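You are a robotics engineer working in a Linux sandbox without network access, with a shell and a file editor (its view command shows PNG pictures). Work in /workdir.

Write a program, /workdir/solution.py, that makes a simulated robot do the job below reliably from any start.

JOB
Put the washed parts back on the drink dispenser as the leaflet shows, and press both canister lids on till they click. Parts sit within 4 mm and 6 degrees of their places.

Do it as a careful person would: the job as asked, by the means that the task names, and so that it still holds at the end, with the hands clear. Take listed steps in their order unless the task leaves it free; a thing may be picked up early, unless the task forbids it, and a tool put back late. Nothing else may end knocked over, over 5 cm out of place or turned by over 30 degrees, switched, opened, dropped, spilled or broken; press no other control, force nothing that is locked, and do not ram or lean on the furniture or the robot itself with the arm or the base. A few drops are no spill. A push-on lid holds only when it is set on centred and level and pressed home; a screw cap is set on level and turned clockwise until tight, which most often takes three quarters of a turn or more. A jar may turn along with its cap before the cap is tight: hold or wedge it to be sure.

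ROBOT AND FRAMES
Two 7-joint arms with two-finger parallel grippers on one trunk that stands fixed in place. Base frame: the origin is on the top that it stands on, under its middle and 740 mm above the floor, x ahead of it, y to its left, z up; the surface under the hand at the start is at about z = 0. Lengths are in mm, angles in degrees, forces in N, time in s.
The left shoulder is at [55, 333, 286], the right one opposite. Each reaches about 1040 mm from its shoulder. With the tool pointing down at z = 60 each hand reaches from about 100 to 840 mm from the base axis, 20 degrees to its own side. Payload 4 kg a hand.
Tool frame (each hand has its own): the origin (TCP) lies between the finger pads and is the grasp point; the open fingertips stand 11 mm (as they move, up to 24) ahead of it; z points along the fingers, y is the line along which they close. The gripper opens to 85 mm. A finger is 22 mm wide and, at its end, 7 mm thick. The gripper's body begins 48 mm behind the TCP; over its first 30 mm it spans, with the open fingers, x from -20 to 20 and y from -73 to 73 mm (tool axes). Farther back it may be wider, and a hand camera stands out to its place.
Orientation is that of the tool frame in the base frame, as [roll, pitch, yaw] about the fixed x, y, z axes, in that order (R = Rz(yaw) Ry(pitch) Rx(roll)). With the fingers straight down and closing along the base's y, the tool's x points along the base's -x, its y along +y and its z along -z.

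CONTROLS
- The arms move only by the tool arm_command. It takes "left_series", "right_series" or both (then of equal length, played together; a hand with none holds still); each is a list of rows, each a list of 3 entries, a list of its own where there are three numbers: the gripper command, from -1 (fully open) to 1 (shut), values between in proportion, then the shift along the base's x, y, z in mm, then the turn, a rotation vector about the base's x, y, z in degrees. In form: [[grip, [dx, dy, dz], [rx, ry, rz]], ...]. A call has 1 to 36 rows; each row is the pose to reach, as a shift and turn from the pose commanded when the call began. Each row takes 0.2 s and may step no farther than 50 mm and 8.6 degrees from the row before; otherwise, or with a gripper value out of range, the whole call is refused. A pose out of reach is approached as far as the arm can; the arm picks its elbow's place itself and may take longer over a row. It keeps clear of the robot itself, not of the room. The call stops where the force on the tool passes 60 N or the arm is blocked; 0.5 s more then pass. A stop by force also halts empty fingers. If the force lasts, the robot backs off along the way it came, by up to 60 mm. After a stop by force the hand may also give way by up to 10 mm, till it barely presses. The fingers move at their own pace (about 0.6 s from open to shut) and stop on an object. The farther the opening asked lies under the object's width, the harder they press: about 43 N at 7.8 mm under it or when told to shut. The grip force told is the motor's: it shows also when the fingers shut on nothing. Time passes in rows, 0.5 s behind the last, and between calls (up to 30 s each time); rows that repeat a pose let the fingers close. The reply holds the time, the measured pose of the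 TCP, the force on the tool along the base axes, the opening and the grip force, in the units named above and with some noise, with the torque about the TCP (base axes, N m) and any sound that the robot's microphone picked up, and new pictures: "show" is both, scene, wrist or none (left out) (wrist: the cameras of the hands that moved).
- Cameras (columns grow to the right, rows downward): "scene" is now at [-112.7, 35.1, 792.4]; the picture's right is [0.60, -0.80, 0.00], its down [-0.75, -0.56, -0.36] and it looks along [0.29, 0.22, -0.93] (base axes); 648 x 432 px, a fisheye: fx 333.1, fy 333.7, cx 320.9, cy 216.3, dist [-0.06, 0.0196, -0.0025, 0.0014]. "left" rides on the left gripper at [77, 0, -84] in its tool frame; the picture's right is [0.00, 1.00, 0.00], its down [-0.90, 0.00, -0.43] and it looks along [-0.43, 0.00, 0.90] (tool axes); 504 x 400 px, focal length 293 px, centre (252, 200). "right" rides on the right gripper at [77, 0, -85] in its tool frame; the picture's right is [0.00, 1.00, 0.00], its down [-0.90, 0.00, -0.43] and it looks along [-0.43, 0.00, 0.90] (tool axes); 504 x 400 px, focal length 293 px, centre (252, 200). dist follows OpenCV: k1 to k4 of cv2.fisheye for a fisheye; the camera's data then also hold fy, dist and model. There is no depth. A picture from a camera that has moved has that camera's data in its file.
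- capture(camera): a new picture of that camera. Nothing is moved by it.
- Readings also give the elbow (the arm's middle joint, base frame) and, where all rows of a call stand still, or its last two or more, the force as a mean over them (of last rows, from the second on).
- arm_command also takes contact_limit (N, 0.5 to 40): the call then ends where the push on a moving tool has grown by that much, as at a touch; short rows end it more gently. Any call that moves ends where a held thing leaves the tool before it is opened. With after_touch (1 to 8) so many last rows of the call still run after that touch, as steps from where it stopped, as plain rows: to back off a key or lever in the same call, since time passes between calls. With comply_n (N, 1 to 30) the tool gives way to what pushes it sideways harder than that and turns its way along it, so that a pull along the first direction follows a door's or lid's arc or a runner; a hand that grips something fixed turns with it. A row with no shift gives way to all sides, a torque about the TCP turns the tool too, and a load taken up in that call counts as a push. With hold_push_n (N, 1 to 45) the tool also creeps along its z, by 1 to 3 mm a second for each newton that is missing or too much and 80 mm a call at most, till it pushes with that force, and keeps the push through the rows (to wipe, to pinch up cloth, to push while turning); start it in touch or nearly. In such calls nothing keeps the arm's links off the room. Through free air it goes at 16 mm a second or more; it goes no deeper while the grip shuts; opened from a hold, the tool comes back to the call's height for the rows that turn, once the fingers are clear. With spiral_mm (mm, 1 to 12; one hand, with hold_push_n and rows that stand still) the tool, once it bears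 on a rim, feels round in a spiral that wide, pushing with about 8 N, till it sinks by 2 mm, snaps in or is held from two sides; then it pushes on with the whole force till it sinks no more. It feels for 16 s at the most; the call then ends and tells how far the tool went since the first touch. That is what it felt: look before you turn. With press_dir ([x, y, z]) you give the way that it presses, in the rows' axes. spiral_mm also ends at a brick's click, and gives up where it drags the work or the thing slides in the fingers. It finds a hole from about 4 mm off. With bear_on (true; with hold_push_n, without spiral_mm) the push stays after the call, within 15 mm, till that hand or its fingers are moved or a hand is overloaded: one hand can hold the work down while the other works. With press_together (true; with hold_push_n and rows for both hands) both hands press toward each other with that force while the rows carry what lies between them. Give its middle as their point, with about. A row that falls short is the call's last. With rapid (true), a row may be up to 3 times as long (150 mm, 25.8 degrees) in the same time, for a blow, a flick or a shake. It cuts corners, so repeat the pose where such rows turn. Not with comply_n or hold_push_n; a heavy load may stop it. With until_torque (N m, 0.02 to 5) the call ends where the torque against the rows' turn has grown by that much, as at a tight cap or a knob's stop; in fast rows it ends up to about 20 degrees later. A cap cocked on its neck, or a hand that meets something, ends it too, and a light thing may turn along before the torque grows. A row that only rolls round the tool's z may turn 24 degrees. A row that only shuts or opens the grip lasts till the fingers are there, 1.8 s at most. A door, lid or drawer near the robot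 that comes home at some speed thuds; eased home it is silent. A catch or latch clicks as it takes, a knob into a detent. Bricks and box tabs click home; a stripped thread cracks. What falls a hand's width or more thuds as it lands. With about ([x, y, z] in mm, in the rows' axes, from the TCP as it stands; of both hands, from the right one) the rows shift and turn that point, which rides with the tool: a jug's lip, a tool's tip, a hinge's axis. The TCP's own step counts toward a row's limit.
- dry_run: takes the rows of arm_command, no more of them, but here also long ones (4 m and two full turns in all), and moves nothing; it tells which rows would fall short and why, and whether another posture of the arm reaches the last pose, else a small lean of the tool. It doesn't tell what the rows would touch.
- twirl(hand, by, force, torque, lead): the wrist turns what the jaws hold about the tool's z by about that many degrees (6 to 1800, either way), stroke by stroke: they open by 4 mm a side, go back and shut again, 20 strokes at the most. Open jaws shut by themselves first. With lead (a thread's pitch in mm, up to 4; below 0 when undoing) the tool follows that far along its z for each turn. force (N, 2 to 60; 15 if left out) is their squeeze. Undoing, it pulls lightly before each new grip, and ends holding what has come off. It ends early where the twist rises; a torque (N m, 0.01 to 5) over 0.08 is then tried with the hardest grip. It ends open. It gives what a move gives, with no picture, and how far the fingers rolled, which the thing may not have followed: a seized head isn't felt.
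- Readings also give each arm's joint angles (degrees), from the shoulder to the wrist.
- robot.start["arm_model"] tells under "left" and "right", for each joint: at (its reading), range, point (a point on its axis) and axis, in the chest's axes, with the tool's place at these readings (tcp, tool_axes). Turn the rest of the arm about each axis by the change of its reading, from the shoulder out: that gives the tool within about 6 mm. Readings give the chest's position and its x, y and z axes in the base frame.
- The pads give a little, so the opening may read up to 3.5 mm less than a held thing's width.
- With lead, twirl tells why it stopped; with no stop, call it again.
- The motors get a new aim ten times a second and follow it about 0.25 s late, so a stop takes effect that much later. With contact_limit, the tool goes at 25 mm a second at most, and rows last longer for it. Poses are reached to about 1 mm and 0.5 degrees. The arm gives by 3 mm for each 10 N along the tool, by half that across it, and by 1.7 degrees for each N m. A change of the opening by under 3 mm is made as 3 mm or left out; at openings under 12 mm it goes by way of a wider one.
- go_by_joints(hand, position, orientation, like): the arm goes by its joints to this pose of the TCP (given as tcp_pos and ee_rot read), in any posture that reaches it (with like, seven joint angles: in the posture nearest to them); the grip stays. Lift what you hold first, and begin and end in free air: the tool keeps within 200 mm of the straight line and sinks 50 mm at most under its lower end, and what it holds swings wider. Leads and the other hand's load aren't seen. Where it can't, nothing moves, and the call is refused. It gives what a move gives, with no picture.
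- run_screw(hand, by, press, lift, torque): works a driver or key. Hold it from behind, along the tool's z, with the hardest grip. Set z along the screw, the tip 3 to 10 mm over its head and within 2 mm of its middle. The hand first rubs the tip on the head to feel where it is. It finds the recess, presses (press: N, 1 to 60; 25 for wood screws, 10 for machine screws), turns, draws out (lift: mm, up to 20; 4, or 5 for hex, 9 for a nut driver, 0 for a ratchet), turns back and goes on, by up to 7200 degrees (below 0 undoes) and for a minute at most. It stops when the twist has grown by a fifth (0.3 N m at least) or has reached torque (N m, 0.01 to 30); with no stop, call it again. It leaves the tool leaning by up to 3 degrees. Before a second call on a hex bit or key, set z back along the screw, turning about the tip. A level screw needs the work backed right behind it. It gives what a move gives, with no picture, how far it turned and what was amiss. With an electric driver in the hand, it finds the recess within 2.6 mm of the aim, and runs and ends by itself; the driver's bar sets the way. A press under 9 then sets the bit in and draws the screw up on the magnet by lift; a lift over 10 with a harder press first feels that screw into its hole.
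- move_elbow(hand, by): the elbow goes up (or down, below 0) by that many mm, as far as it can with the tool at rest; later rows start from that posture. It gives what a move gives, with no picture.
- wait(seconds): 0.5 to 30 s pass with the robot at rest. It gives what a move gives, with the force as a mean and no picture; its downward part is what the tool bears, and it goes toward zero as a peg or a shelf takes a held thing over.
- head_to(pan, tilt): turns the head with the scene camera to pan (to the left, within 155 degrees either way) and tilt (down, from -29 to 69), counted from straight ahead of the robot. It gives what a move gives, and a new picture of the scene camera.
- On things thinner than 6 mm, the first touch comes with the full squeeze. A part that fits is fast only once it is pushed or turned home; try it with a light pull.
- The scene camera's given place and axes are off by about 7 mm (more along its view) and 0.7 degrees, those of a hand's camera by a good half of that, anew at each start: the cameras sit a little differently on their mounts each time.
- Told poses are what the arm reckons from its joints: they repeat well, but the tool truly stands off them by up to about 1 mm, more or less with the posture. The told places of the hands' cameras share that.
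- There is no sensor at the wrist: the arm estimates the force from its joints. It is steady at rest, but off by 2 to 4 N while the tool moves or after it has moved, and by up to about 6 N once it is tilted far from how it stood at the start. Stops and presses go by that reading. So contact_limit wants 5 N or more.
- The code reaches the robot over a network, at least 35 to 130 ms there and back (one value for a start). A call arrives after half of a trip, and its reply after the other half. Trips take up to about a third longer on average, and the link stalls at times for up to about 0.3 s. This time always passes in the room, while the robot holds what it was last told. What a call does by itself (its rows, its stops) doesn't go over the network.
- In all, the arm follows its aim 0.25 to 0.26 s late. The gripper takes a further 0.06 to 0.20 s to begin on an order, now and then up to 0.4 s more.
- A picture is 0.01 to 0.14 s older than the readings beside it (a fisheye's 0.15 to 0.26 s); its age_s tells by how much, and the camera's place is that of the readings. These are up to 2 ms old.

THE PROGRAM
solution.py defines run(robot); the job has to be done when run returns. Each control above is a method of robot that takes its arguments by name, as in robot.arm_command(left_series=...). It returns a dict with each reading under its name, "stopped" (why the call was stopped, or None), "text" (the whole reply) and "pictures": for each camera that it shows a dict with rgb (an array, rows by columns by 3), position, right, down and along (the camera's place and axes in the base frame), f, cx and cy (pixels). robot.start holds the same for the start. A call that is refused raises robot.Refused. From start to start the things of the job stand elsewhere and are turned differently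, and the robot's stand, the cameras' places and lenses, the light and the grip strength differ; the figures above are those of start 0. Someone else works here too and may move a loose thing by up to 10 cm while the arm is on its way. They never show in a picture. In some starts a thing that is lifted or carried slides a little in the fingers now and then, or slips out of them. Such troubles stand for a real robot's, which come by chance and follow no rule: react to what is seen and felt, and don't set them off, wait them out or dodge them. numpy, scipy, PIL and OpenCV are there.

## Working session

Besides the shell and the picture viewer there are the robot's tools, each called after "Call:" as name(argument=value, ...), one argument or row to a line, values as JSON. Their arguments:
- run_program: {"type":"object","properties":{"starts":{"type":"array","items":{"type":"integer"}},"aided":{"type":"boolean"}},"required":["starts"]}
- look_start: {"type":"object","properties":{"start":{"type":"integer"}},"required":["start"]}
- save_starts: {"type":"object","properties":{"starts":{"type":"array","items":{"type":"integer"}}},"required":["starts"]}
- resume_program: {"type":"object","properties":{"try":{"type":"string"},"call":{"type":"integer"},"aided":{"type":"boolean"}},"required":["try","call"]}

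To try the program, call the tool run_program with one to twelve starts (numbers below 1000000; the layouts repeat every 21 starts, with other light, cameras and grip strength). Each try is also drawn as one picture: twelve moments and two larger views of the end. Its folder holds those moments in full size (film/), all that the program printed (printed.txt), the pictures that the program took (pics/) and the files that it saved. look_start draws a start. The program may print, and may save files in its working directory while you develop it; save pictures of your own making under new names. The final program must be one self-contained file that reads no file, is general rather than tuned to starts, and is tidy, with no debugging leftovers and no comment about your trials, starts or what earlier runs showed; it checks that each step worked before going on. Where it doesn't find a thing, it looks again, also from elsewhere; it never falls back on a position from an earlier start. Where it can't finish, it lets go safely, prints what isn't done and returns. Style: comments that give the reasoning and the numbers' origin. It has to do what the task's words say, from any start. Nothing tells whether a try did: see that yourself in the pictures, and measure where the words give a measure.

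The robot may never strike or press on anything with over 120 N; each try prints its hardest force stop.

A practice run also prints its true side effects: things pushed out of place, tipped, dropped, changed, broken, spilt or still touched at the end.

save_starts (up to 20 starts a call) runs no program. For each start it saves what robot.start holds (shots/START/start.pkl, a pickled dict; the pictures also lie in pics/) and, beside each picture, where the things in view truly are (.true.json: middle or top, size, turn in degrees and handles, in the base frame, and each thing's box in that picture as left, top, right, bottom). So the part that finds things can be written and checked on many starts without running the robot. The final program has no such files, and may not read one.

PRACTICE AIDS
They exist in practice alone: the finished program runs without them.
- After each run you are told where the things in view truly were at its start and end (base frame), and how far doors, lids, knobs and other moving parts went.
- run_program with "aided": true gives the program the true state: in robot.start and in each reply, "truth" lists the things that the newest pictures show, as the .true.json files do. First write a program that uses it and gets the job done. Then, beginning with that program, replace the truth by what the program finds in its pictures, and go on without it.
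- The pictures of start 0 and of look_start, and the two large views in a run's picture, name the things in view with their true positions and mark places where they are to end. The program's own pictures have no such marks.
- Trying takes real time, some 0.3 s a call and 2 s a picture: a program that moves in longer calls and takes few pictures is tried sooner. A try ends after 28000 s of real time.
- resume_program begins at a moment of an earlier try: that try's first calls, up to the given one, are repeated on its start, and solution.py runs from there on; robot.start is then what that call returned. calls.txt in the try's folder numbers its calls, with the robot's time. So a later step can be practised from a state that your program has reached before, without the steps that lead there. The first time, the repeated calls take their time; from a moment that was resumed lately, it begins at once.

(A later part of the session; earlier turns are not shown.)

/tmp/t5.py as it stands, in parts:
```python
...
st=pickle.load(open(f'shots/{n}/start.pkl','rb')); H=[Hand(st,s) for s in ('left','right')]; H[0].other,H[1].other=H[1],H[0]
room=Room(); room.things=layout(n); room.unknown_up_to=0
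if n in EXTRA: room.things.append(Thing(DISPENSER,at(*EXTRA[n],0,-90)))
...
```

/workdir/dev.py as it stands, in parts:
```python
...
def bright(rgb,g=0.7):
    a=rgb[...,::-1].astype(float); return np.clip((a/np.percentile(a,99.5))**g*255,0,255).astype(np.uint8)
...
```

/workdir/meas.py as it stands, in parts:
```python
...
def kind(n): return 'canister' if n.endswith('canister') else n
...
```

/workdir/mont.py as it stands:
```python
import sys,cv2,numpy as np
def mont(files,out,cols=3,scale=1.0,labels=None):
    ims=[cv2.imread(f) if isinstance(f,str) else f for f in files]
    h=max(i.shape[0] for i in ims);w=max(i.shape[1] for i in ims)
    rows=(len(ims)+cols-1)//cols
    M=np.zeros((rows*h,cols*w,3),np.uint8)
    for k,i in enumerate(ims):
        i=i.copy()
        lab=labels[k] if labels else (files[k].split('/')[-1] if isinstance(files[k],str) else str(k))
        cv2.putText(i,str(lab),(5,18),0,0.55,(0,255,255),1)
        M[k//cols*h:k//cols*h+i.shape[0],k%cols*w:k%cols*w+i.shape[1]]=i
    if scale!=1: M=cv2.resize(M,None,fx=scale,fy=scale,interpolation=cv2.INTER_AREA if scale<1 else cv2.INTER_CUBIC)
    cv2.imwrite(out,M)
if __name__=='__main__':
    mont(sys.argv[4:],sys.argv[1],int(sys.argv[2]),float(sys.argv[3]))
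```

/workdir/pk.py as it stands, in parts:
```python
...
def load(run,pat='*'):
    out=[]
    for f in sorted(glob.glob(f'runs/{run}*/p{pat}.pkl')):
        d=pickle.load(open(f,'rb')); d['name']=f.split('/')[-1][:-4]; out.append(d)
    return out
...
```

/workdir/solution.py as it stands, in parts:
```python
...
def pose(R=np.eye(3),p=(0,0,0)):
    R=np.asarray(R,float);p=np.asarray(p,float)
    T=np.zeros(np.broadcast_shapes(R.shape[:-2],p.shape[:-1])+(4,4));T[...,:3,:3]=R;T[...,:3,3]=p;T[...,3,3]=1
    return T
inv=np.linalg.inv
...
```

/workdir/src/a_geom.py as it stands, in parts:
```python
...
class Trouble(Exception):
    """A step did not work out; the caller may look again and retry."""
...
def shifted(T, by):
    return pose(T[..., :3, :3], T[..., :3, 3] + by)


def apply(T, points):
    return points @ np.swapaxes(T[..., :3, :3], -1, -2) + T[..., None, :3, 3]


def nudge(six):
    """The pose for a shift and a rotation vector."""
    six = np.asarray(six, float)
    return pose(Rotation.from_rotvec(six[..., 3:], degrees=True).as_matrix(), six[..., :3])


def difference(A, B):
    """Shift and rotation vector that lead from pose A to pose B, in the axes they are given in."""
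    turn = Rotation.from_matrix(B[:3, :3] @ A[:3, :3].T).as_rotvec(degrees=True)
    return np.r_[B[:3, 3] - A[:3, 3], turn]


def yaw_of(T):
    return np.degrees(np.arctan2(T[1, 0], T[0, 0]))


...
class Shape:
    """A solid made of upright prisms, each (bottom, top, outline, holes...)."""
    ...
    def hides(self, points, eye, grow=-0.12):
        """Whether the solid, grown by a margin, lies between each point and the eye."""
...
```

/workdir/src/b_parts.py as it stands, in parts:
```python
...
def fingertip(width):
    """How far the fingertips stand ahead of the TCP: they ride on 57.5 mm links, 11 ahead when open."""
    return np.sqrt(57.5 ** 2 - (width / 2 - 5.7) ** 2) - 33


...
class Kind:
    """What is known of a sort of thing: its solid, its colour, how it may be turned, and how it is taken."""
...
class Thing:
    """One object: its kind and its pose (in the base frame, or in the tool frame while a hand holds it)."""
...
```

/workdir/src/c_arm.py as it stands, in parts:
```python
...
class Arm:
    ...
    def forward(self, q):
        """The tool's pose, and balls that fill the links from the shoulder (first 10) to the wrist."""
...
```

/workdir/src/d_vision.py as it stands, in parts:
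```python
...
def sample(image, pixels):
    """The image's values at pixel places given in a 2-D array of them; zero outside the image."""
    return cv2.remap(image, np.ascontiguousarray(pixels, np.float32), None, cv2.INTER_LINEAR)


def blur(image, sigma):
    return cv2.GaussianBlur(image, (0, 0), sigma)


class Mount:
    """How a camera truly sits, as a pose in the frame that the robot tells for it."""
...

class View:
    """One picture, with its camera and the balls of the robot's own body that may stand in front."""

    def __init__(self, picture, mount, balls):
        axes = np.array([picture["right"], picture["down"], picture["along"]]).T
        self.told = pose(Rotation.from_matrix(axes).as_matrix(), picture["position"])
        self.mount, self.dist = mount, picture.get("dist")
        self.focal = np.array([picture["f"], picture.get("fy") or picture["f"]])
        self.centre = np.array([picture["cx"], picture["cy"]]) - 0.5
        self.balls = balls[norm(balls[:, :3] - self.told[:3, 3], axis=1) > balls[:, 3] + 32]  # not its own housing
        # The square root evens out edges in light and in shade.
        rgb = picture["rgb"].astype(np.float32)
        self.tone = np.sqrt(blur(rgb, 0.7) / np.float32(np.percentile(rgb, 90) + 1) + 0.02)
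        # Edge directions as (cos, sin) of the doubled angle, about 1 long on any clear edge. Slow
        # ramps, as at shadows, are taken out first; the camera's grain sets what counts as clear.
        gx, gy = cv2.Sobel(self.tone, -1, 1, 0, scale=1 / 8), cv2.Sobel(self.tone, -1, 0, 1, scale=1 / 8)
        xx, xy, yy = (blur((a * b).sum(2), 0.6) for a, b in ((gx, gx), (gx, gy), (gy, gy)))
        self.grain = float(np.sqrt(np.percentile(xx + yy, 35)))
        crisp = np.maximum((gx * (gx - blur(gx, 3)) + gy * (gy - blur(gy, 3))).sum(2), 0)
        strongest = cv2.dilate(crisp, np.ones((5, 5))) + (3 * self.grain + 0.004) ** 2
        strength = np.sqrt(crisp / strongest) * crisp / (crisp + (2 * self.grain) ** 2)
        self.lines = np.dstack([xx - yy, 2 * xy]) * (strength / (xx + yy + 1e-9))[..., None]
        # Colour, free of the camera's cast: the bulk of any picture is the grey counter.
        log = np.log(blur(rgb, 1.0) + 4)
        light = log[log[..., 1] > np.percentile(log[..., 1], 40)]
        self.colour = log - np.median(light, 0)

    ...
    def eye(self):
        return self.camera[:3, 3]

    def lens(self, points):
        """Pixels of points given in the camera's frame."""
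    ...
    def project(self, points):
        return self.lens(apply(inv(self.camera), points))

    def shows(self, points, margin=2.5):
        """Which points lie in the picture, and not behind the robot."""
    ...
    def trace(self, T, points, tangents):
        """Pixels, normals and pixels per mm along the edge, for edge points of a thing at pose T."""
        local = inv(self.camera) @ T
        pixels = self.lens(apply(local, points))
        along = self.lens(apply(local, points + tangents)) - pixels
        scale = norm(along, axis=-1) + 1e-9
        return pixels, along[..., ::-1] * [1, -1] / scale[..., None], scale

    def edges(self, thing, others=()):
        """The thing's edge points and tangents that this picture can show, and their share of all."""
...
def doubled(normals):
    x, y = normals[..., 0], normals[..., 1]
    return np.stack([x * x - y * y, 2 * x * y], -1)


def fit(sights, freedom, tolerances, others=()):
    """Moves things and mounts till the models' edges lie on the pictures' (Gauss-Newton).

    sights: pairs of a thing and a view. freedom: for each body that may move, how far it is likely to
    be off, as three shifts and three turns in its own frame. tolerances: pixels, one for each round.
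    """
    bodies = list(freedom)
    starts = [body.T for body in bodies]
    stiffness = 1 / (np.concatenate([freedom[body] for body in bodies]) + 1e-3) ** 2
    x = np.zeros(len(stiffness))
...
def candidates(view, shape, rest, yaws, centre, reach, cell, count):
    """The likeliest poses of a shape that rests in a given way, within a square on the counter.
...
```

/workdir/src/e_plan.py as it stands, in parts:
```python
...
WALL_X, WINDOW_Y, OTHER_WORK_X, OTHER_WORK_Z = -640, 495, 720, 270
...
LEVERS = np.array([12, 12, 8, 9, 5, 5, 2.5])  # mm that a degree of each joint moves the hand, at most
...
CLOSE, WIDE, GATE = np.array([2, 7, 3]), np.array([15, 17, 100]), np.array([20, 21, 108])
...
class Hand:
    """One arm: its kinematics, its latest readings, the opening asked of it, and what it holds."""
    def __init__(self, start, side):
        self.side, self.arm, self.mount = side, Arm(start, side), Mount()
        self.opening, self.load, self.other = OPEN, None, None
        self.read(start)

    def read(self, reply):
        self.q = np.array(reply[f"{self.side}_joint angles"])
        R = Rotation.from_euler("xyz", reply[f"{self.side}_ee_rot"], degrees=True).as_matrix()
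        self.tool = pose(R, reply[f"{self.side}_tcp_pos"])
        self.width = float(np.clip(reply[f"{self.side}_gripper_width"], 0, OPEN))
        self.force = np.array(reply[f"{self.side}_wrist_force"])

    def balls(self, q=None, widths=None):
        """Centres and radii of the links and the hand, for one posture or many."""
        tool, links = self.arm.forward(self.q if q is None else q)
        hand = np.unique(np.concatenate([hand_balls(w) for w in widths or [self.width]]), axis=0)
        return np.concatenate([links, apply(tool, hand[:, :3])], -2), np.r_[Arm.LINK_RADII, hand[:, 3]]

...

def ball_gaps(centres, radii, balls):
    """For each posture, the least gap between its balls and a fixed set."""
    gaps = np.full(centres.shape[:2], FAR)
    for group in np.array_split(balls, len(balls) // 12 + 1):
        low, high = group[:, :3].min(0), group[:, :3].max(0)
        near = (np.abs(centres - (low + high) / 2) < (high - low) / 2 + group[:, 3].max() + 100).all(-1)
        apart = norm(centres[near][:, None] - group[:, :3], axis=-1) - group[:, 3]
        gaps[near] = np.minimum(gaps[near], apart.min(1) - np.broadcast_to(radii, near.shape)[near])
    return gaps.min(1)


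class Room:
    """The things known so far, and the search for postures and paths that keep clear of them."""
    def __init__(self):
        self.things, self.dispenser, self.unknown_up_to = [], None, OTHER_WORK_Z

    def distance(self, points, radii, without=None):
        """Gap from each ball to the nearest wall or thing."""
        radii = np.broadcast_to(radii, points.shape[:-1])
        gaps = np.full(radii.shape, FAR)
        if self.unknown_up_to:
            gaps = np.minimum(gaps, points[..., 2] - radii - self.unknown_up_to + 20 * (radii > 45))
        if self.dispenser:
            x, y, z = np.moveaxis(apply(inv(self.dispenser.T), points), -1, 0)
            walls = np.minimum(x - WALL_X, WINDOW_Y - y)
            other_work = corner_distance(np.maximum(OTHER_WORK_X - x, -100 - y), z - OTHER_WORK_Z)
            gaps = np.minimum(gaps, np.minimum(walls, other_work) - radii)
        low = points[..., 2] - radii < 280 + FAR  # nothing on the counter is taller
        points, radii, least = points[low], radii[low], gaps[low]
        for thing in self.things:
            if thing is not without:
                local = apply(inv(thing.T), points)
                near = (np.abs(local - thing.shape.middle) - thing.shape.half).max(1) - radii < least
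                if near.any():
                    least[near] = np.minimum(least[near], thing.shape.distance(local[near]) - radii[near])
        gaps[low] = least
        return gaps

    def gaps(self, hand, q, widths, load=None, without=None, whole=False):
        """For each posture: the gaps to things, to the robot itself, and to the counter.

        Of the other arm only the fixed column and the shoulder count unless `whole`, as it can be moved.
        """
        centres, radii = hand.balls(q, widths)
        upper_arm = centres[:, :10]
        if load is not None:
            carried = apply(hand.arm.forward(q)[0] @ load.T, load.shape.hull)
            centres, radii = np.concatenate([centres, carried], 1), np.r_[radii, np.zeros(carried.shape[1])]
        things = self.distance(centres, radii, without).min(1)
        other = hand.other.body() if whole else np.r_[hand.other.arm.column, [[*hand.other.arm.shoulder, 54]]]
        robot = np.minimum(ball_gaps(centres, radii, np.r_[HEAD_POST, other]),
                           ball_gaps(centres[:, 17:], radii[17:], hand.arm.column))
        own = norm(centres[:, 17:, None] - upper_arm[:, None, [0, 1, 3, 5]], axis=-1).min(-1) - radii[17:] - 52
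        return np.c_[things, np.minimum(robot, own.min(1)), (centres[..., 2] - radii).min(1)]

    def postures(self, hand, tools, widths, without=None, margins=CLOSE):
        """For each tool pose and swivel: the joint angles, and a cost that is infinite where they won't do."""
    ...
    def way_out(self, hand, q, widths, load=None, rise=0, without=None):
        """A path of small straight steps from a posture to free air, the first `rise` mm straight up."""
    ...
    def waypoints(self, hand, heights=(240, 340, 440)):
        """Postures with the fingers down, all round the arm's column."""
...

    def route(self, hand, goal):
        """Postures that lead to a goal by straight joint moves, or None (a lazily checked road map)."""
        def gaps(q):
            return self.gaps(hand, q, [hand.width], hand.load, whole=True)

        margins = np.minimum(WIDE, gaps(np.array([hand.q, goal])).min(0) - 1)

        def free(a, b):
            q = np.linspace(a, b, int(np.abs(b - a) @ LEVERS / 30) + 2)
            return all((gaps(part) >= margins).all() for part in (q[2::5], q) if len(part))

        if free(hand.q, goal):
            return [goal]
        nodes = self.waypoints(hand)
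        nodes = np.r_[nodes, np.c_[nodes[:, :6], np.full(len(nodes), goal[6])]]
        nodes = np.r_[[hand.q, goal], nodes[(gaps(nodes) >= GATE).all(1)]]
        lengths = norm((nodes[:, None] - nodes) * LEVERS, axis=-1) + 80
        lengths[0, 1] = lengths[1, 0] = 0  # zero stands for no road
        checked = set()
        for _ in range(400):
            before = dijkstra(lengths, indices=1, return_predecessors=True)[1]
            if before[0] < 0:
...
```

View /workdir/v/a.png

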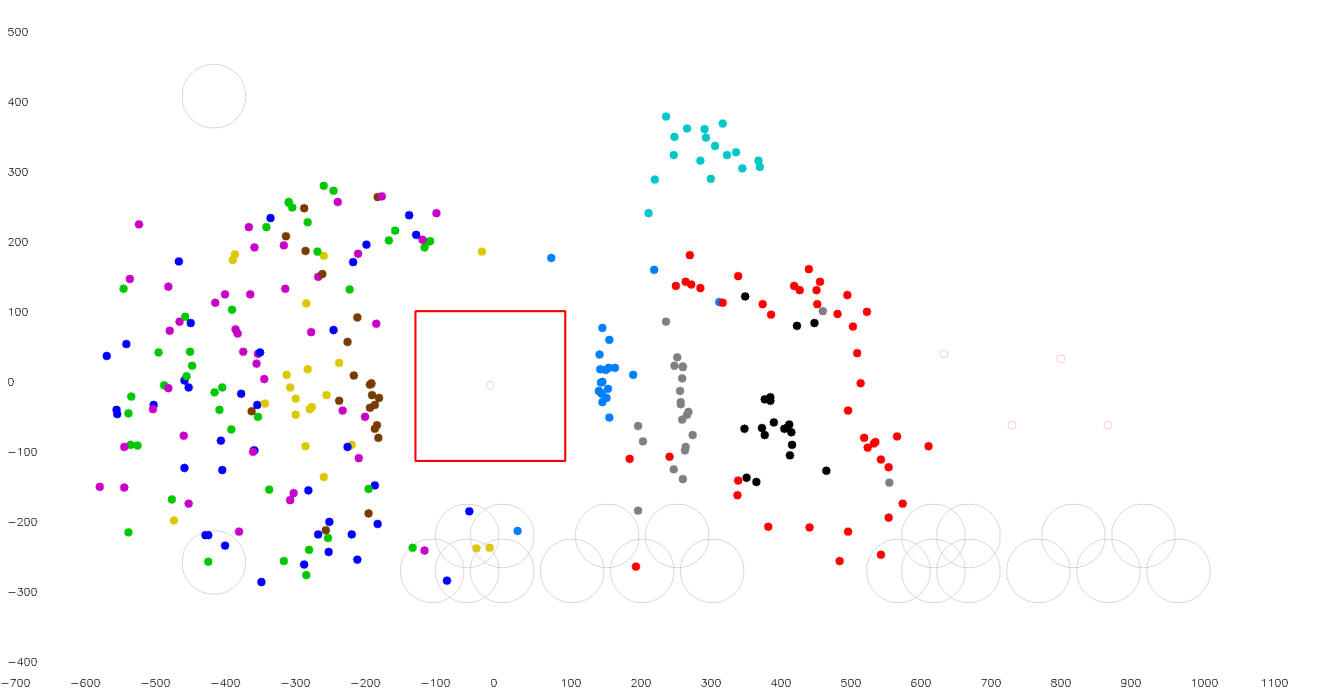

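```bash
cd /workdir; python3 - <<'E'
import re
s=open('src/e_plan.py').read()
s=s.replace('''        self.opening, self.load, self.other = OPEN, None, None
        self.read(start)
''','''        self.opening, self.load, self.other = OPEN, None, None
        self.read(start)
        self.sight = inv(self.tool) @ told_pose(start["pictures"][side])  # the camera in the tool frame
''')
s=s.replace('''    def gaps(self, hand, q, widths, load=None, without=None, whole=False):''','''    def gaps(self, hand, q, widths, load=None, without=None, whole=False):''')
s=s.replace('''    def route(self, hand, goal):
        """Postures that lead to a goal by straight joint moves, or None (a lazily checked road map)."""
        def gaps(q):
            return self.gaps(hand, q, [hand.width], hand.load, whole=True)
''','''    def route(self, hand, goal, whole):
        """Postures that lead to a goal by straight joint moves, or None (a lazily checked road map)."""
        def gaps(q):
            return self.gaps(hand, q, [hand.width], hand.load, whole=whole)
''')
s=s.replace('''            q = np.linspace(a, b, int(np.abs(b - a) @ LEVERS / 30) + 2)
''','''            q = sweep(a, b, 30)
''')
s=s.replace('''def ball_gaps(''','''def sweep(a, b, step):
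    """Postures on the straight joint move from a to b, so that the hand moves by `step` mm at most."""
    return np.linspace(a, b, int(np.abs(b - a) @ LEVERS / step) + 2)


def ball_gaps(''')
s=s.replace('''            return [goal]
''','''            return goal[None]
''')
open('src/e_plan.py','w').write(s)
s=open('src/d_vision.py').read()
s=s.replace('''class View:
''','''def told_pose(picture):
    axes = np.array([picture["right"], picture["down"], picture["along"]]).T
    return pose(Rotation.from_matrix(axes).as_matrix(), picture["position"])


class View:
''')
s=s.replace('''        axes = np.array([picture["right"], picture["down"], picture["along"]]).T
        self.told = pose(Rotation.from_matrix(axes).as_matrix(), picture["position"])
        self.mount, self.dist = mount, picture.get("dist")
''','''        self.told, self.mount, self.dist = told_pose(picture), mount, picture.get("dist")
''')
open('src/d_vision.py','w').write(s)
E
cat > src/f_body.py <<'E'
# ---------------------------------------------------------------------------------- moving

class Body:
    """Moves the arms along planned paths, takes pictures, and keeps the hands' readings up to date."""

    def __init__(self, robot):
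        self.robot, self.room, self.head = robot, Room(), Mount()
        self.hands = [Hand(robot.start, side) for side in ("left", "right")]
        self.hands[0].other, self.hands[1].other = self.hands[::-1]

    def order(self, control, **arguments):
        reply = getattr(self.robot, control)(**arguments)
        for hand in self.hands:
            hand.read(reply)
        return reply

    def view(self, picture, mount):
        return View(picture, mount, np.concatenate([HEAD_POST] + [hand.body() for hand in self.hands]))

    def look(self, hand):
        return self.view(self.robot.capture(camera=hand.side)["pictures"][hand.side], hand.mount)

    def rows(self, hand, tools, **options):
        """One call with a row for each tool pose. A stop resets the commanded pose, so rows start from the measured."""
        grip = float(1 - 2 * hand.opening / OPEN)
        series = [[grip, six[:3].tolist(), six[3:].tolist()] for six in (difference(hand.tool, T) for T in tools)]
        return self.order("arm_command", show="none", **{f"{hand.side}_series": series}, **options)

    def glide(self, hand, tools, step=14, **options):
        """Straight moves through tool poses, `step` mm or 5 degrees a row; gives the reason of a stop, or None."""
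        poses = []
        for a, b in zip([hand.tool, *tools], tools):
            six = difference(a, b)
            count = int(max(norm(six[:3]) / step, norm(six[3:]) / 5)) + 1
            for part in nudge(six * np.arange(1, count + 1)[:, None] / count):
                poses.append(pose(part[:3, :3] @ a[:3, :3], a[:3, 3] + part[:3, 3]))
        for first in range(0, len(poses), 36):
            stopped = self.rows(hand, poses[first:first + 36], **options)["stopped"]
            if stopped:
                return stopped
        return None

    def grip(self, hand, opening):
        if opening != hand.opening:
            hand.opening = opening
            self.rows(hand, [hand.tool] * 4)

    def rise(self, hand):
        """Brings the hand out into free air, if it is not there."""
        if (self.room.gaps(hand, hand.q[None], [hand.width], hand.load) < WIDE).any():
            way = self.room.way_out(hand, hand.q, [hand.width], hand.load)
            self.glide(hand, way.tools[1:] if way else [shifted(hand.tool, (0, 0, 60))], contact_limit=15)

    def follow(self, hand, path):
        """Joint moves through postures, in pieces short enough for the robot to keep to their line."""
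        for goal in path:
            count = int(np.abs(goal - hand.q)[:6].max() / 45) + 1
            for q in np.linspace(hand.q, goal, count + 1)[1:]:
                T = hand.arm.forward(q)[0]
                angles = Rotation.from_matrix(T[:3, :3]).as_euler("xyz", degrees=True)
                try:
                    stopped = self.order("go_by_joints", hand=hand.side, position=T[:3, 3].tolist(),
                                         orientation=angles.tolist(), like=q.tolist())["stopped"]
                except self.robot.Refused:  # close to the other arm, only rows are taken
                    stopped = self.glide(hand, hand.arm.forward(sweep(hand.q, q, 40)[1:])[0], step=45)
                if stopped:
                    raise Trouble(f"the {hand.side} arm was {stopped}")

    def make_way(self, hand, postures):
        """Moves the other arm aside if it stands near any of this arm's coming postures."""
        other = hand.other
        centres, radii = hand.balls(postures, [OPEN])
        swept = np.c_[centres.reshape(-1, 3), np.tile(radii, len(postures))]
        swept = swept[swept[:, 3] > 20] + [0, 0, 0, 20]  # the large balls, grown to cover the small ones
        if hand.load:
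            swept = np.r_[swept, np.c_[hand.arm.forward(postures)[0][:, :3, 3], np.full(len(postures), 120)]]

        def gaps(q):
            centres, radii = other.balls(q)
            return ball_gaps(centres[:, 4:], radii[4:], swept)  # its shoulder cannot leave

        if gaps(other.q[None])[0] > 25:
            return
        self.rise(other)
        spots = self.room.waypoints(other)
        spots = spots[(self.room.gaps(other, spots, [other.width], other.load, whole=True) >= GATE).all(1)]
        for spot in spots[np.argsort(np.abs(spots - other.q) @ LEVERS - 500 * gaps(spots))][:8]:
            path = self.room.route(other, spot, whole=True)
            if path is not None:
                return self.follow(other, path)
        raise Trouble(f"the {other.side} arm finds no place aside")

    def travel(self, hand, goal, then=()):
        """Goes to a posture in free air, with the other arm clear of the way there and of the postures `then`."""
        self.rise(hand)
        path = self.room.route(hand, goal, whole=False)
        if path is None:
            raise Trouble(f"the {hand.side} arm finds no way")
        self.make_way(hand, np.concatenate([sweep(a, b, 90) for a, b in zip([hand.q, *path], path)]
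                                           + [[q] for q in then[::3]]))
        self.follow(hand, path)


E
cat > src/g_find.py <<'E'
# ---------------------------------------------------------------------------------- finding things

def pads(hand):
    """The two finger pads as a thing; the last 2 mm of each are rounded off."""
    tip, sides = fingertip(hand.width), np.array([-1, 1]) * (hand.width + 7) / 2
    shape = Shape(*[prism for y in sides for prism in ((tip - 37.5, tip - 2.2, (0, y, 22, 7)),
                                                       (tip - 2.2, tip, (0, y, 14, 7)))], step=2)
    return Thing(Kind("pads", shape, None), hand.tool)


class Scout:
    """Finds the dispenser, the leaflet and the parts, and learns how the cameras sit."""

    MOUNT_FREEDOM = [2, 2, 2, 0.4, 0.4, 0.4]

    def __init__(self, body):
        self.body, self.room = body, body.room
        pictures = body.robot.start["pictures"]
        self.views = [body.view(pictures[hand.side], hand.mount) for hand in body.hands]
        self.scenes = [body.view(pictures["scene"], body.head)]
        self.pad_sights = [self.sight_pads(hand, pictures[hand.side]) for hand in body.hands]

    def sight_pads(self, hand, picture):
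        """The pads' place is known exactly, so their picture shows how the hand's camera is shifted."""
        thing, view = pads(hand), View(picture, hand.mount, np.zeros((0, 4)))
        points, tangents, _ = view.edges(thing)
        _, normals, scale = view.trace(thing.T, points, tangents)
        shifts = np.array(list(itertools.product(np.arange(-12.0, 13), repeat=3)))
        pixels = view.lens(apply(inv(view.told) @ thing.T, points) - shifts[:, None])
        scores = (sample(blur(view.lines, 1.5), pixels) * doubled(normals) * scale[:, None]).sum((1, 2))
        hand.mount.T = at(*shifts[scores.argmax()])
        fit([(thing, view)], {hand.mount: self.MOUNT_FREEDOM}, [3, 2, 2, 1.5, 1.5, 1])
        return thing, view

    def dispenser_in(self, view):
        """The best fit of the dispenser round the largest red patch, with its worth."""
        red, green, blue = np.moveaxis(view.colour, -1, 0)
        reddish = (red - green > 0.3) & (np.abs(green - blue) < (red - green) / 2)
        ticks = np.arange(-1100.0, 1101, 20)
        grid = np.stack(np.meshgrid(ticks, ticks, [120], indexing="ij"), -1)[:, :, 0]
        patch = cv2.blur(sample(reddish.astype(np.float32), view.project(grid)) * view.shows(grid), (9, 9))
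        found = [(0, None)]
        if patch.max() > 0.2:
            centre = grid[np.unravel_index(patch.argmax(), patch.shape)][:2]
            for _, T in candidates(view, DISPENSER.shape, np.eye(4), np.arange(0, 360, 6), centre, 140, 5, 3):
                thing = Thing(DISPENSER, T)
                fit([(thing, view)], {thing: [10, 10, 6, 1, 1, 4]}, [4, 3, 3, 2, 2, 1.5])
                support, share = view.support(thing)
                found.append(((support > 0.4) * support * np.sqrt(share), thing))
        return max(found, key=lambda item: item[0])

    def turn_head(self, pan, tilt):
        reply = self.body.order("head_to", pan=float(np.clip(pan, -150, 150)), tilt=float(np.clip(tilt, 30, 68)))
        self.scenes.append(self.body.view(reply["pictures"]["scene"], self.body.head))
        return self.scenes[-1]

    def find_dispenser(self):
        views = self.views + self.scenes
        for pan in (60, 0, -60, None):
            worth, thing = max(map(self.dispenser_in, views), key=lambda item: item[0])
            if worth > 0.2:
                thing.T = at(*thing.T[:2, 3], 0, yaw_of(thing.T))
                self.room.dispenser, self.room.things = thing, [thing]
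                return
            if pan is not None:
                views = [self.turn_head(pan, 55)]
                for hand in self.body.hands:  # an arm may be hiding it: swing each a little, high up
                    self.body.travel(hand, hand.q + [-np.sign(hand.q[0]) * 20, 0, 0, 0, 0, 0, 0])
                    views.append(self.body.look(hand))
        raise Trouble("the dispenser is not to be seen")

    def outlooks(self, spots):
        """Postures to look down from, each with its hand and the spots that it should show."""
        found = []
        for hand, view in zip(self.body.hands, self.views):
            q = np.repeat(self.room.waypoints(hand, (315, 390)), 5, 0)
            q[:, 6] = np.resize([-144, -72, 0, 72, 144], len(q))
            q = q[(self.room.gaps(hand, q, [OPEN]) >= GATE).all(1)]
            for posture, camera in zip(q, hand.arm.forward(q)[0] @ hand.sight):
                local = apply(inv(camera), spots)
                shown = (np.abs(view.lens(local) - view.centre + [0, 25]) < view.centre - [35, 60]).all(1)
                found.append((hand, posture, shown & self.plain_from(camera[:3, 3], spots)))
        return found

    def plain_from(self, eye, spots):
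        """Which spots are near enough to an eye for small parts to show, and not behind the dispenser."""
        into = inv(self.room.dispenser.T)
        behind = DISPENSER.shape.hides(apply(into, spots), apply(into, eye)[0], 15)
        return (norm(spots - eye, axis=1) < 600) & ~behind

    def survey(self):
        x, y = np.meshgrid(np.arange(-580, 661, 40), np.arange(-320, 361, 40))
        spots = np.c_[x.ravel(), y.ravel(), np.full(x.size, 10)]
        spots = apply(self.room.dispenser.T, spots[DISPENSER.shape.distance(spots) > 30])
        want = np.ones(len(spots))
        outlooks = self.outlooks(spots)
        for turn in range(14):
            if turn >= len(self.views):
                worth = [want[shown].sum() / (2500 + np.abs(q - hand.q) @ LEVERS) for hand, q, shown in outlooks]
                hand, q, _ = outlooks.pop(int(np.argmax(worth)))
                self.body.travel(hand, q)
                self.views.append(self.body.look(hand))
            view = self.views[turn]
            want[view.shows(spots, 25) & self.plain_from(view.eye, spots)] *= 0.1
            print(turn, view.eye.round(), (want == 1).sum(), (want > .05).sum())
            if (want == 1).sum() < 8: break


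E
cat > src/z_dev.py <<'E'
import pickle, time, os
np.set_printoptions(precision=1, suppress=True, linewidth=200)
LOG = open('log.txt', 'w')
def log(*a): print(*a, file=LOG, flush=True)
class Spy:
    def __init__(s, robot):
        s._r = robot; s.start = robot.start; s.Refused = robot.Refused; s.n = 0; s.truth = robot.start.get('truth'); s.t0 = time.time()
    def __getattr__(s, name):
        def call(**k):
            short = {a: (f'{len(v)} rows to {v[-1][0]:.2f} {np.array(v[-1][1])} {np.array(v[-1][2])}' if a.endswith('series') else np.array(v) if isinstance(v, list) else v) for a, v in k.items() if a != 'show'}
            try: r = getattr(s._r, name)(**k)
            except s.Refused as e:
                log('  REFUSED', name, short, e); raise
            s.n += 1
            h = k.get('hand') or ('left' if 'left_series' in k else 'right' if 'right_series' in k else None)
            log(f'  #{s.n} {time.time()-s.t0:.0f}s t={r.get("time")}', name, *[f'{a}={v}' for a, v in short.items()], *(['->', np.array(r[h + '_tcp_pos']), 'q', np.array(r[h + '_joint angles']).round(), 'w', r[h + '_gripper_width'], 'F', np.array(r[h + '_wrist_force'])] if h else []), r.get('stopped') or '', *[f'{a}={v}' for a, v in r.items() if 'sound' in a or 'hear' in a])
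            if r.get('pictures'): s.truth = r.get('truth')
            s.last = r
            return r
        return call
_view = Body.view
NV = [0]
def view(self, picture, mount):
    v = _view(self, picture, mount); v.n = NV[0]; NV[0] += 1
    side = [h.side for h in self.hands if h.mount is mount] or ['scene']
    pickle.dump(dict(picture=picture, side=side[0], mount=mount.T, balls=v.balls, truth=self.robot.truth, things=[(t.kind.name, t.T, t.seat) for t in self.room.things],
                     hands=[(h.side, h.q, h.tool, h.width, h.load and (h.load.kind.name, h.load.T)) for h in self.hands]), open(f'v{v.n:03d}.pkl', 'wb'))
    log('  view', v.n, side[0], v.eye)
    return v
Body.view = view
def run(robot):
    pickle.dump(robot.start, open('start.pkl', 'wb'))
    body = Body(Spy(robot)); scout = Scout(body)
    scout.find_dispenser(); print(body.room.dispenser.T[:2, 3], yaw_of(body.room.dispenser.T))
    scout.survey()
    p = apply(body.room.dispenser.T, np.array([200., 200, 0]))[0]
    scout.turn_head(np.degrees(np.arctan2(p[1], p[0] + 160)), 50)
    print('time', time.time() - body.robot.t0)
E
cat > build.sh <<'E'
#!/bin/sh
cd /workdir
if [ "$1" = final ]; then cat src/[a-y]_*.py > solution.py; else cat src/[a-z]_*.py > solution.py; fi
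python3 -m py_compile solution.py
E
chmod +x build.sh; ./build.sh
```

```text
(no output)
```

Call:
run_program(
  starts=[0,1],
  aided=true,
)

```text
start 0: the program crashed; ended at 0 s after 0 calls; force stops 0; side effects: none; picture: runs/010_start0/film.png
truly, at the start (base frame, mm): drip pan middle [199.0, -92.0, 12.0], turned 12.0 degrees; cup grid middle [376.0, -175.0, 11.0], turned -105.0 degrees; bowl bridge middle [435.0, 66.0, 13.0], turned 101.0 degrees; mixing funnel middle [475.0, 389.0, 23.0], turned -139.0 degrees; steam hood middle [229.0, 833.0, 10.0], turned -103.0 degrees; cocoa canister middle [366.0, 490.0, 45.0], turned 93.0 degrees; powder rotor middle [349.0, 664.0, 37.0], turned 2.0 degrees; mixing funnel middle [121.0, 616.0, 23.0], turned -30.0 degrees; steam hood middle [258.0, 656.0, 10.0], turned -124.0 degrees; malt canister middle [185.0, 498.0, 45.0], turned -52.0 degrees; powder rotor middle [407.0, 593.0, 37.0], turned 117.0 degrees; canister lid middle [165.0, 101.0, 10.0], turned -37.0 degrees; canister lid middle [189.0, -250.0, 10.0], turned 43.0 degrees; leaflet middle [625.0, 37.0, 133.0], turned -96.0 degrees; drink dispenser middle [270.0, 300.0, 87.0], turned -90.0 degrees
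truly, at the end (base frame, mm): drip pan middle [199.0, -92.0, 12.0], turned 12.0 degrees; cup grid middle [376.0, -175.0, 11.0], turned -105.0 degrees; bowl bridge middle [435.0, 66.0, 13.0], turned 101.0 degrees; mixing funnel middle [475.0, 389.0, 23.0], turned -139.0 degrees; steam hood middle [229.0, 833.0, 10.0], turned -103.0 degrees; cocoa canister middle [366.0, 490.0, 45.0], turned 93.0 degrees; powder rotor middle [349.0, 664.0, 37.0], turned 2.0 degrees; mixing funnel middle [121.0, 616.0, 23.0], turned -30.0 degrees; steam hood middle [258.0, 656.0, 10.0], turned -124.0 degrees; malt canister middle [185.0, 498.0, 45.0], turned -52.0 degrees; powder rotor middle [407.0, 593.0, 37.0], turned 117.0 degrees; canister lid middle [165.0, 101.0, 10.0], turned -37.0 degrees; canister lid middle [189.0, -250.0, 10.0], turned 43.0 degrees; leaflet middle [625.0, 37.0, 133.0], turned -96.0 degrees; drink dispenser middle [270.0, 300.0, 87.0], turned -90.0 degrees
[271.9 302. ] -89.64117250194299
0 [231. 447. 515.] 464 534
1 [375.  40. 450.] 342 531
Traceback (most recent call last):
  File "solution.py", line 1049, in run
    scout.survey()
    ~~~~~~~~~~~~^^
  File "solution.py", line 1006, in survey
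    hand, q, _ = outlooks.pop(int(np.argmax(worth)))
                                  ~~~~~~~~~^^^^^^^
ValueError: attempt to get argmax of an empty sequence

start 1: the program crashed; ended at 0 s after 0 calls; force stops 0; side effects: none; picture: runs/010_start1/film.png
truly, at the start (base frame, mm): drip pan middle [913.0, 9.0, 12.0], turned 90.0 degrees; cup grid middle [725.0, -54.0, 11.0], turned 80.0 degrees; bowl bridge middle [605.0, -88.0, 13.0], turned 92.0 degrees; mixing funnel middle [162.0, 181.0, 23.0], turned 87.0 degrees; steam hood middle [112.0, -173.0, 10.0], turned 179.0 degrees; cocoa canister middle [280.0, -78.0, 45.0], turned -4.0 degrees; powder rotor middle [127.0, -71.0, 37.0], turned -85.0 degrees; mixing funnel middle [364.0, 126.0, 23.0], turned 106.0 degrees; steam hood middle [219.0, -318.0, 10.0], turned 150.0 degrees; malt canister middle [187.0, 37.0, 45.0], turned -179.0 degrees; powder rotor middle [-108.0, -225.0, 37.0], turned -166.0 degrees; canister lid middle [658.0, -339.0, 10.0], turned -91.0 degrees; canister lid middle [804.0, -216.0, 10.0], turned 36.0 degrees; drink dispenser middle [450.0, -80.0, 87.0], turned 0.0 degrees
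truly, at the end (base frame, mm): drip pan middle [913.0, 9.0, 12.0], turned 90.0 degrees; cup grid middle [725.0, -54.0, 11.0], turned 80.0 degrees; bowl bridge middle [605.0, -88.0, 13.0], turned 92.0 degrees; mixing funnel middle [162.0, 181.0, 23.0], turned 87.0 degrees; steam hood middle [112.0, -173.0, 10.0], turned 179.0 degrees; cocoa canister middle [280.0, -78.0, 45.0], turned -4.0 degrees; powder rotor middle [127.0, -71.0, 37.0], turned -85.0 degrees; mixing funnel middle [364.0, 126.0, 23.0], turned 106.0 degrees; steam hood middle [219.0, -318.0, 10.0], turned 150.0 degrees; malt canister middle [187.0, 37.0, 45.0], turned -179.0 degrees; powder rotor middle [-108.0, -225.0, 37.0], turned -166.0 degrees; canister lid middle [658.0, -339.0, 10.0], turned -91.0 degrees; canister lid middle [804.0, -216.0, 10.0], turned 36.0 degrees; drink dispenser middle [450.0, -80.0, 87.0], turned 0.0 degrees
[451.4 -80.3] 0.028646590464339167
0 [278. 121. 488.] 453 534
1 [ 265. -148.  535.] 406 505
Traceback (most recent call last):
  File "solution.py", line 1049, in run
    scout.survey()
    ~~~~~~~~~~~~^^
  File "solution.py", line 1006, in survey
    hand, q, _ = outlooks.pop(int(np.argmax(worth)))
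                                  ~~~~~~~~~^^^^^^^
ValueError: attempt to get argmax of an empty sequence
```

```bash
cd /workdir; python3 - <<'E'
s=open('src/e_plan.py').read()
s=s.replace('''        self.things, self.dispenser, self.unknown_up_to = [], None, OTHER_WORK_Z
''','''        self.things, self.dispenser = [], None
        self.floor = 175  # till the counter has been looked over, paths also clear the 265 mm leaflet
''')
s=s.replace('''        if self.unknown_up_to:
            gaps = np.minimum(gaps, points[..., 2] - radii - self.unknown_up_to + 20 * (radii > 45))
''','')
s=s.replace('''        return np.c_[things, np.minimum(robot, own.min(1)), (centres[..., 2] - radii).min(1)]''','''        return np.c_[things, np.minimum(robot, own.min(1)), (centres[..., 2] - radii)[:, 10:].min(1) - self.floor]''')
open('src/e_plan.py','w').write(s)
E
sed -i 's/room.unknown_up_to=0/room.floor=0/' /tmp/t4.py /tmp/t5.py; ./build.sh
```

```text
(no output)
```

Call:
run_program(
  starts=[0],
  aided=true,
)

```text
start 0: the program ran to its end; ended at 60 s after 26 calls; force stops 0; side effects: none; picture: runs/011_start0/film.png
truly, at the start (base frame, mm): drip pan middle [199.0, -92.0, 12.0], turned 12.0 degrees; cup grid middle [376.0, -175.0, 11.0], turned -105.0 degrees; bowl bridge middle [435.0, 66.0, 13.0], turned 101.0 degrees; mixing funnel middle [475.0, 389.0, 23.0], turned -139.0 degrees; steam hood middle [229.0, 833.0, 10.0], turned -103.0 degrees; cocoa canister middle [366.0, 490.0, 45.0], turned 93.0 degrees; powder rotor middle [349.0, 664.0, 37.0], turned 2.0 degrees; mixing funnel middle [121.0, 616.0, 23.0], turned -30.0 degrees; steam hood middle [258.0, 656.0, 10.0], turned -124.0 degrees; malt canister middle [185.0,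 498.0, 45.0], turned -52.0 degrees; powder rotor middle [407.0, 593.0, 37.0], turned 117.0 degrees; canister lid middle [165.0, 101.0, 10.0], turned -37.0 degrees; canister lid middle [189.0, -250.0, 10.0], turned 43.0 degrees; leaflet middle [625.0, 37.0, 133.0], turned -96.0 degrees; drink dispenser middle [270.0, 300.0, 87.0], turned -90.0 degrees
truly, at the end (base frame, mm): drip pan middle [199.0, -92.0, 12.0], turned 12.0 degrees; cup grid middle [376.0, -175.0, 11.0], turned -105.0 degrees; bowl bridge middle [435.0, 66.0, 13.0], turned 101.0 degrees; cocoa canister middle [366.0, 490.0, 45.0], turned 93.0 degrees; powder rotor middle [349.0, 664.0, 37.0], turned 2.0 degrees; mixing funnel middle [121.0, 616.0, 23.0], turned -30.0 degrees; steam hood middle [258.0, 656.0, 10.0], turned -124.0 degrees; malt canister middle [185.0, 498.0, 45.0], turned -52.0 degrees; powder rotor middle [407.0, 593.0, 37.0], turned 117.0 degrees; canister lid middle [165.0, 101.0, 10.0], turned -37.0 degrees; canister lid middle [189.0, -250.0, 10.0], turned 43.0 degrees; drink dispenser middle [270.0, 300.0, 87.0], turned -90.0 degrees
[271.9 302. ] -89.64117250194299
0 [231. 447. 515.] 464 534
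1 [375.  40. 450.] 342 531
2 [318.   5. 399.] 278 510
3 [259. 556. 474.] 213 474
4 [ 264. -103.  399.] 194 416
5 [332. 514. 399.] 156 361
6 [168. -44. 474.] 134 337
7 [259. 556. 399.] 133 305
8 [164. 613. 399.] 120 295
9 [220. -16. 474.] 116 259
10 [220. -16. 399.] 114 257
11 [ 95.  21. 399.] 114 256
12 [169. -45. 399.] 114 245
13 [195. 204. 398.] 113 245
time 51.299116134643555
```

```bash
cd /workdir; cut -c1-250 runs/011_start0/log.txt | head -30; cat > /tmp/m.py <<'E'
__import__('sys').path.insert(0,'/workdir')
from dev import *
d=sys.argv[1]; idx=eval(sys.argv[2]); 
mont([bright(pickle.load(open(f'{d}/v{i:03d}.pkl','rb'))['picture']['rgb']) for i in idx],'v/a.png',int(sys.argv[3]),float(sys.argv[4]),list(idx))
E
python3 /tmp/m.py runs/011_start0 "range(3,15)" 4 .75
```

```text
  view 0 left [232.4 445.3 515.8]
  view 1 right [380.9  40.5 451.9]
  view 2 scene [-112.7   35.1  792.4]
  #1 9s t=13.5 go_by_joints hand=right position=[237.   17.6 315. ] orientation=[-180.     0.    -9.2] like=[ 62.8  11.6   0.   92.    0.   76.5 -72. ] -> [237.4  17.7 314.8] q [ 64.  12.   1.  92.   0.  76. -72.] w 85.2 F [ 0.1 -0.9  0.9] 
  #2 10s t=None capture camera=right 
  view 3 right [318.2   4.7 398.9]
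  #3 18s t=25.7 go_by_joints hand=left position=[182.5 570.7 390. ] orientation=[180.    0.   -8.7] like=[-63.3  -6.    0.   96.9   0.   89.1  72. ] -> [182.8 570.7 390. ] q [-58.  -6.   5.  97.   0.  89.  71.] w 85.2 F [ 1.1 -0.2 -0.2] 
  #4 19s t=None capture camera=left 
  view 4 left [259.1 556.5 473.8]
  #5 21s t=27.5 go_by_joints hand=right position=[182.5 -89.3 315. ] orientation=[180.    0.   -9.3] like=[ 62.7  -4.6   0.  109.5   0.   75.1 -72. ] -> [182.6 -89.6 315.1] q [ 62.  -5.  -0. 110.   0.  75. -72.] w 85.2 F [ 0.9 -1.2 -1.4] 
  #6 21s t=None capture camera=right 
  view 5 right [ 264.  -102.7  398.9]
  #7 25s t=32.1 go_by_joints hand=left position=[349.7 591.1 315. ] orientation=[-180.     0.  -101.8] like=[-42.2  11.6   0.   92.    0.   76.4 144. ] -> [349.7 591.1 315.2] q [-44.  12.  -2.  92.   0.  77. 144.] w 85.2 F [ 0.2 -1.3 -0.1] 
  #8 26s t=None capture camera=left 
  view 6 left [331.7 514.1 399.3]
  #9 27s t=34.1 go_by_joints hand=right position=[ 88.1 -61.4 390. ] orientation=[-180.    -0.    11.7] like=[ 83.7  -6.1   0.   96.9   0.   89.1 -72. ] -> [ 87.8 -61.5 390.1] q [ 80.  -6.  -3.  97.  -0.  89. -72.] w 85.2 F [-0.9  0.2 -0.4] 
  #10 28s t=None capture camera=right 
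  view 7 right [168.4 -44.1 473.9]
  #11 31s t=38.7 go_by_joints hand=left position=[182.5 570.7 315. ] orientation=[180.    0.   -8.7] like=[-63.3  -4.6   0.  109.5   0.   75.1  72. ] -> [182.6 570.6 315.1] q [-63.  -5.   0. 110.   0.  75.  72.] w 85.2 F [ 2.5 -0.2 -1.1] 
  #12 32s t=None capture camera=left 
  view 8 left [258.9 555.7 398.9]
  #13 33s t=40.6 go_by_joints hand=left position=[ 88.1 598.6 315. ] orientation=[180.    0.   12.3] like=[-84.3  -4.6   0.  109.5   0.   75.1  72. ] -> [ 87.8 598.2 314.7] q [-80.  -5.   4. 110.   0.  75.  72.] w 85.2 F [ 2.5 -0.8 -1.9] 
  #14 33s t=None capture camera=left 
  view 9 left [163.9 612.7 398.6]
  #15 37s t=45.2 go_by_joints hand=right position=[182.5 -89.3 390. ] orientation=[180.   -0.   62.7] like=[62.7 -6.1  0.  96.9  0.  89.1  0. ] -> [182.9 -88.8 390.3] q [64. -6.  1. 97. -0. 89.  0.] w 85.2 F [ 0.1 -1.2 -0.2] 
  #16 38s t=None capture camera=right 
  view 10 right [220.2 -15.9 474. ]
  #17 39s t=47.0 go_by_joints hand=right position=[182.5 -89.3 315. ] orientation=[180.    0.   62.7] like=[ 62.7  -4.6   0.  109.5   0.   75.1   0. ] -> [182.6 -89.2 315.2] q [ 62.  -5.   0. 109.  -0.  75.   0.] w 85.2 F [ 0.9 -0.8  0.7] 
  #18 40s t=None capture camera=right 
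  view 11 right [220.1 -16.  399.2]
```

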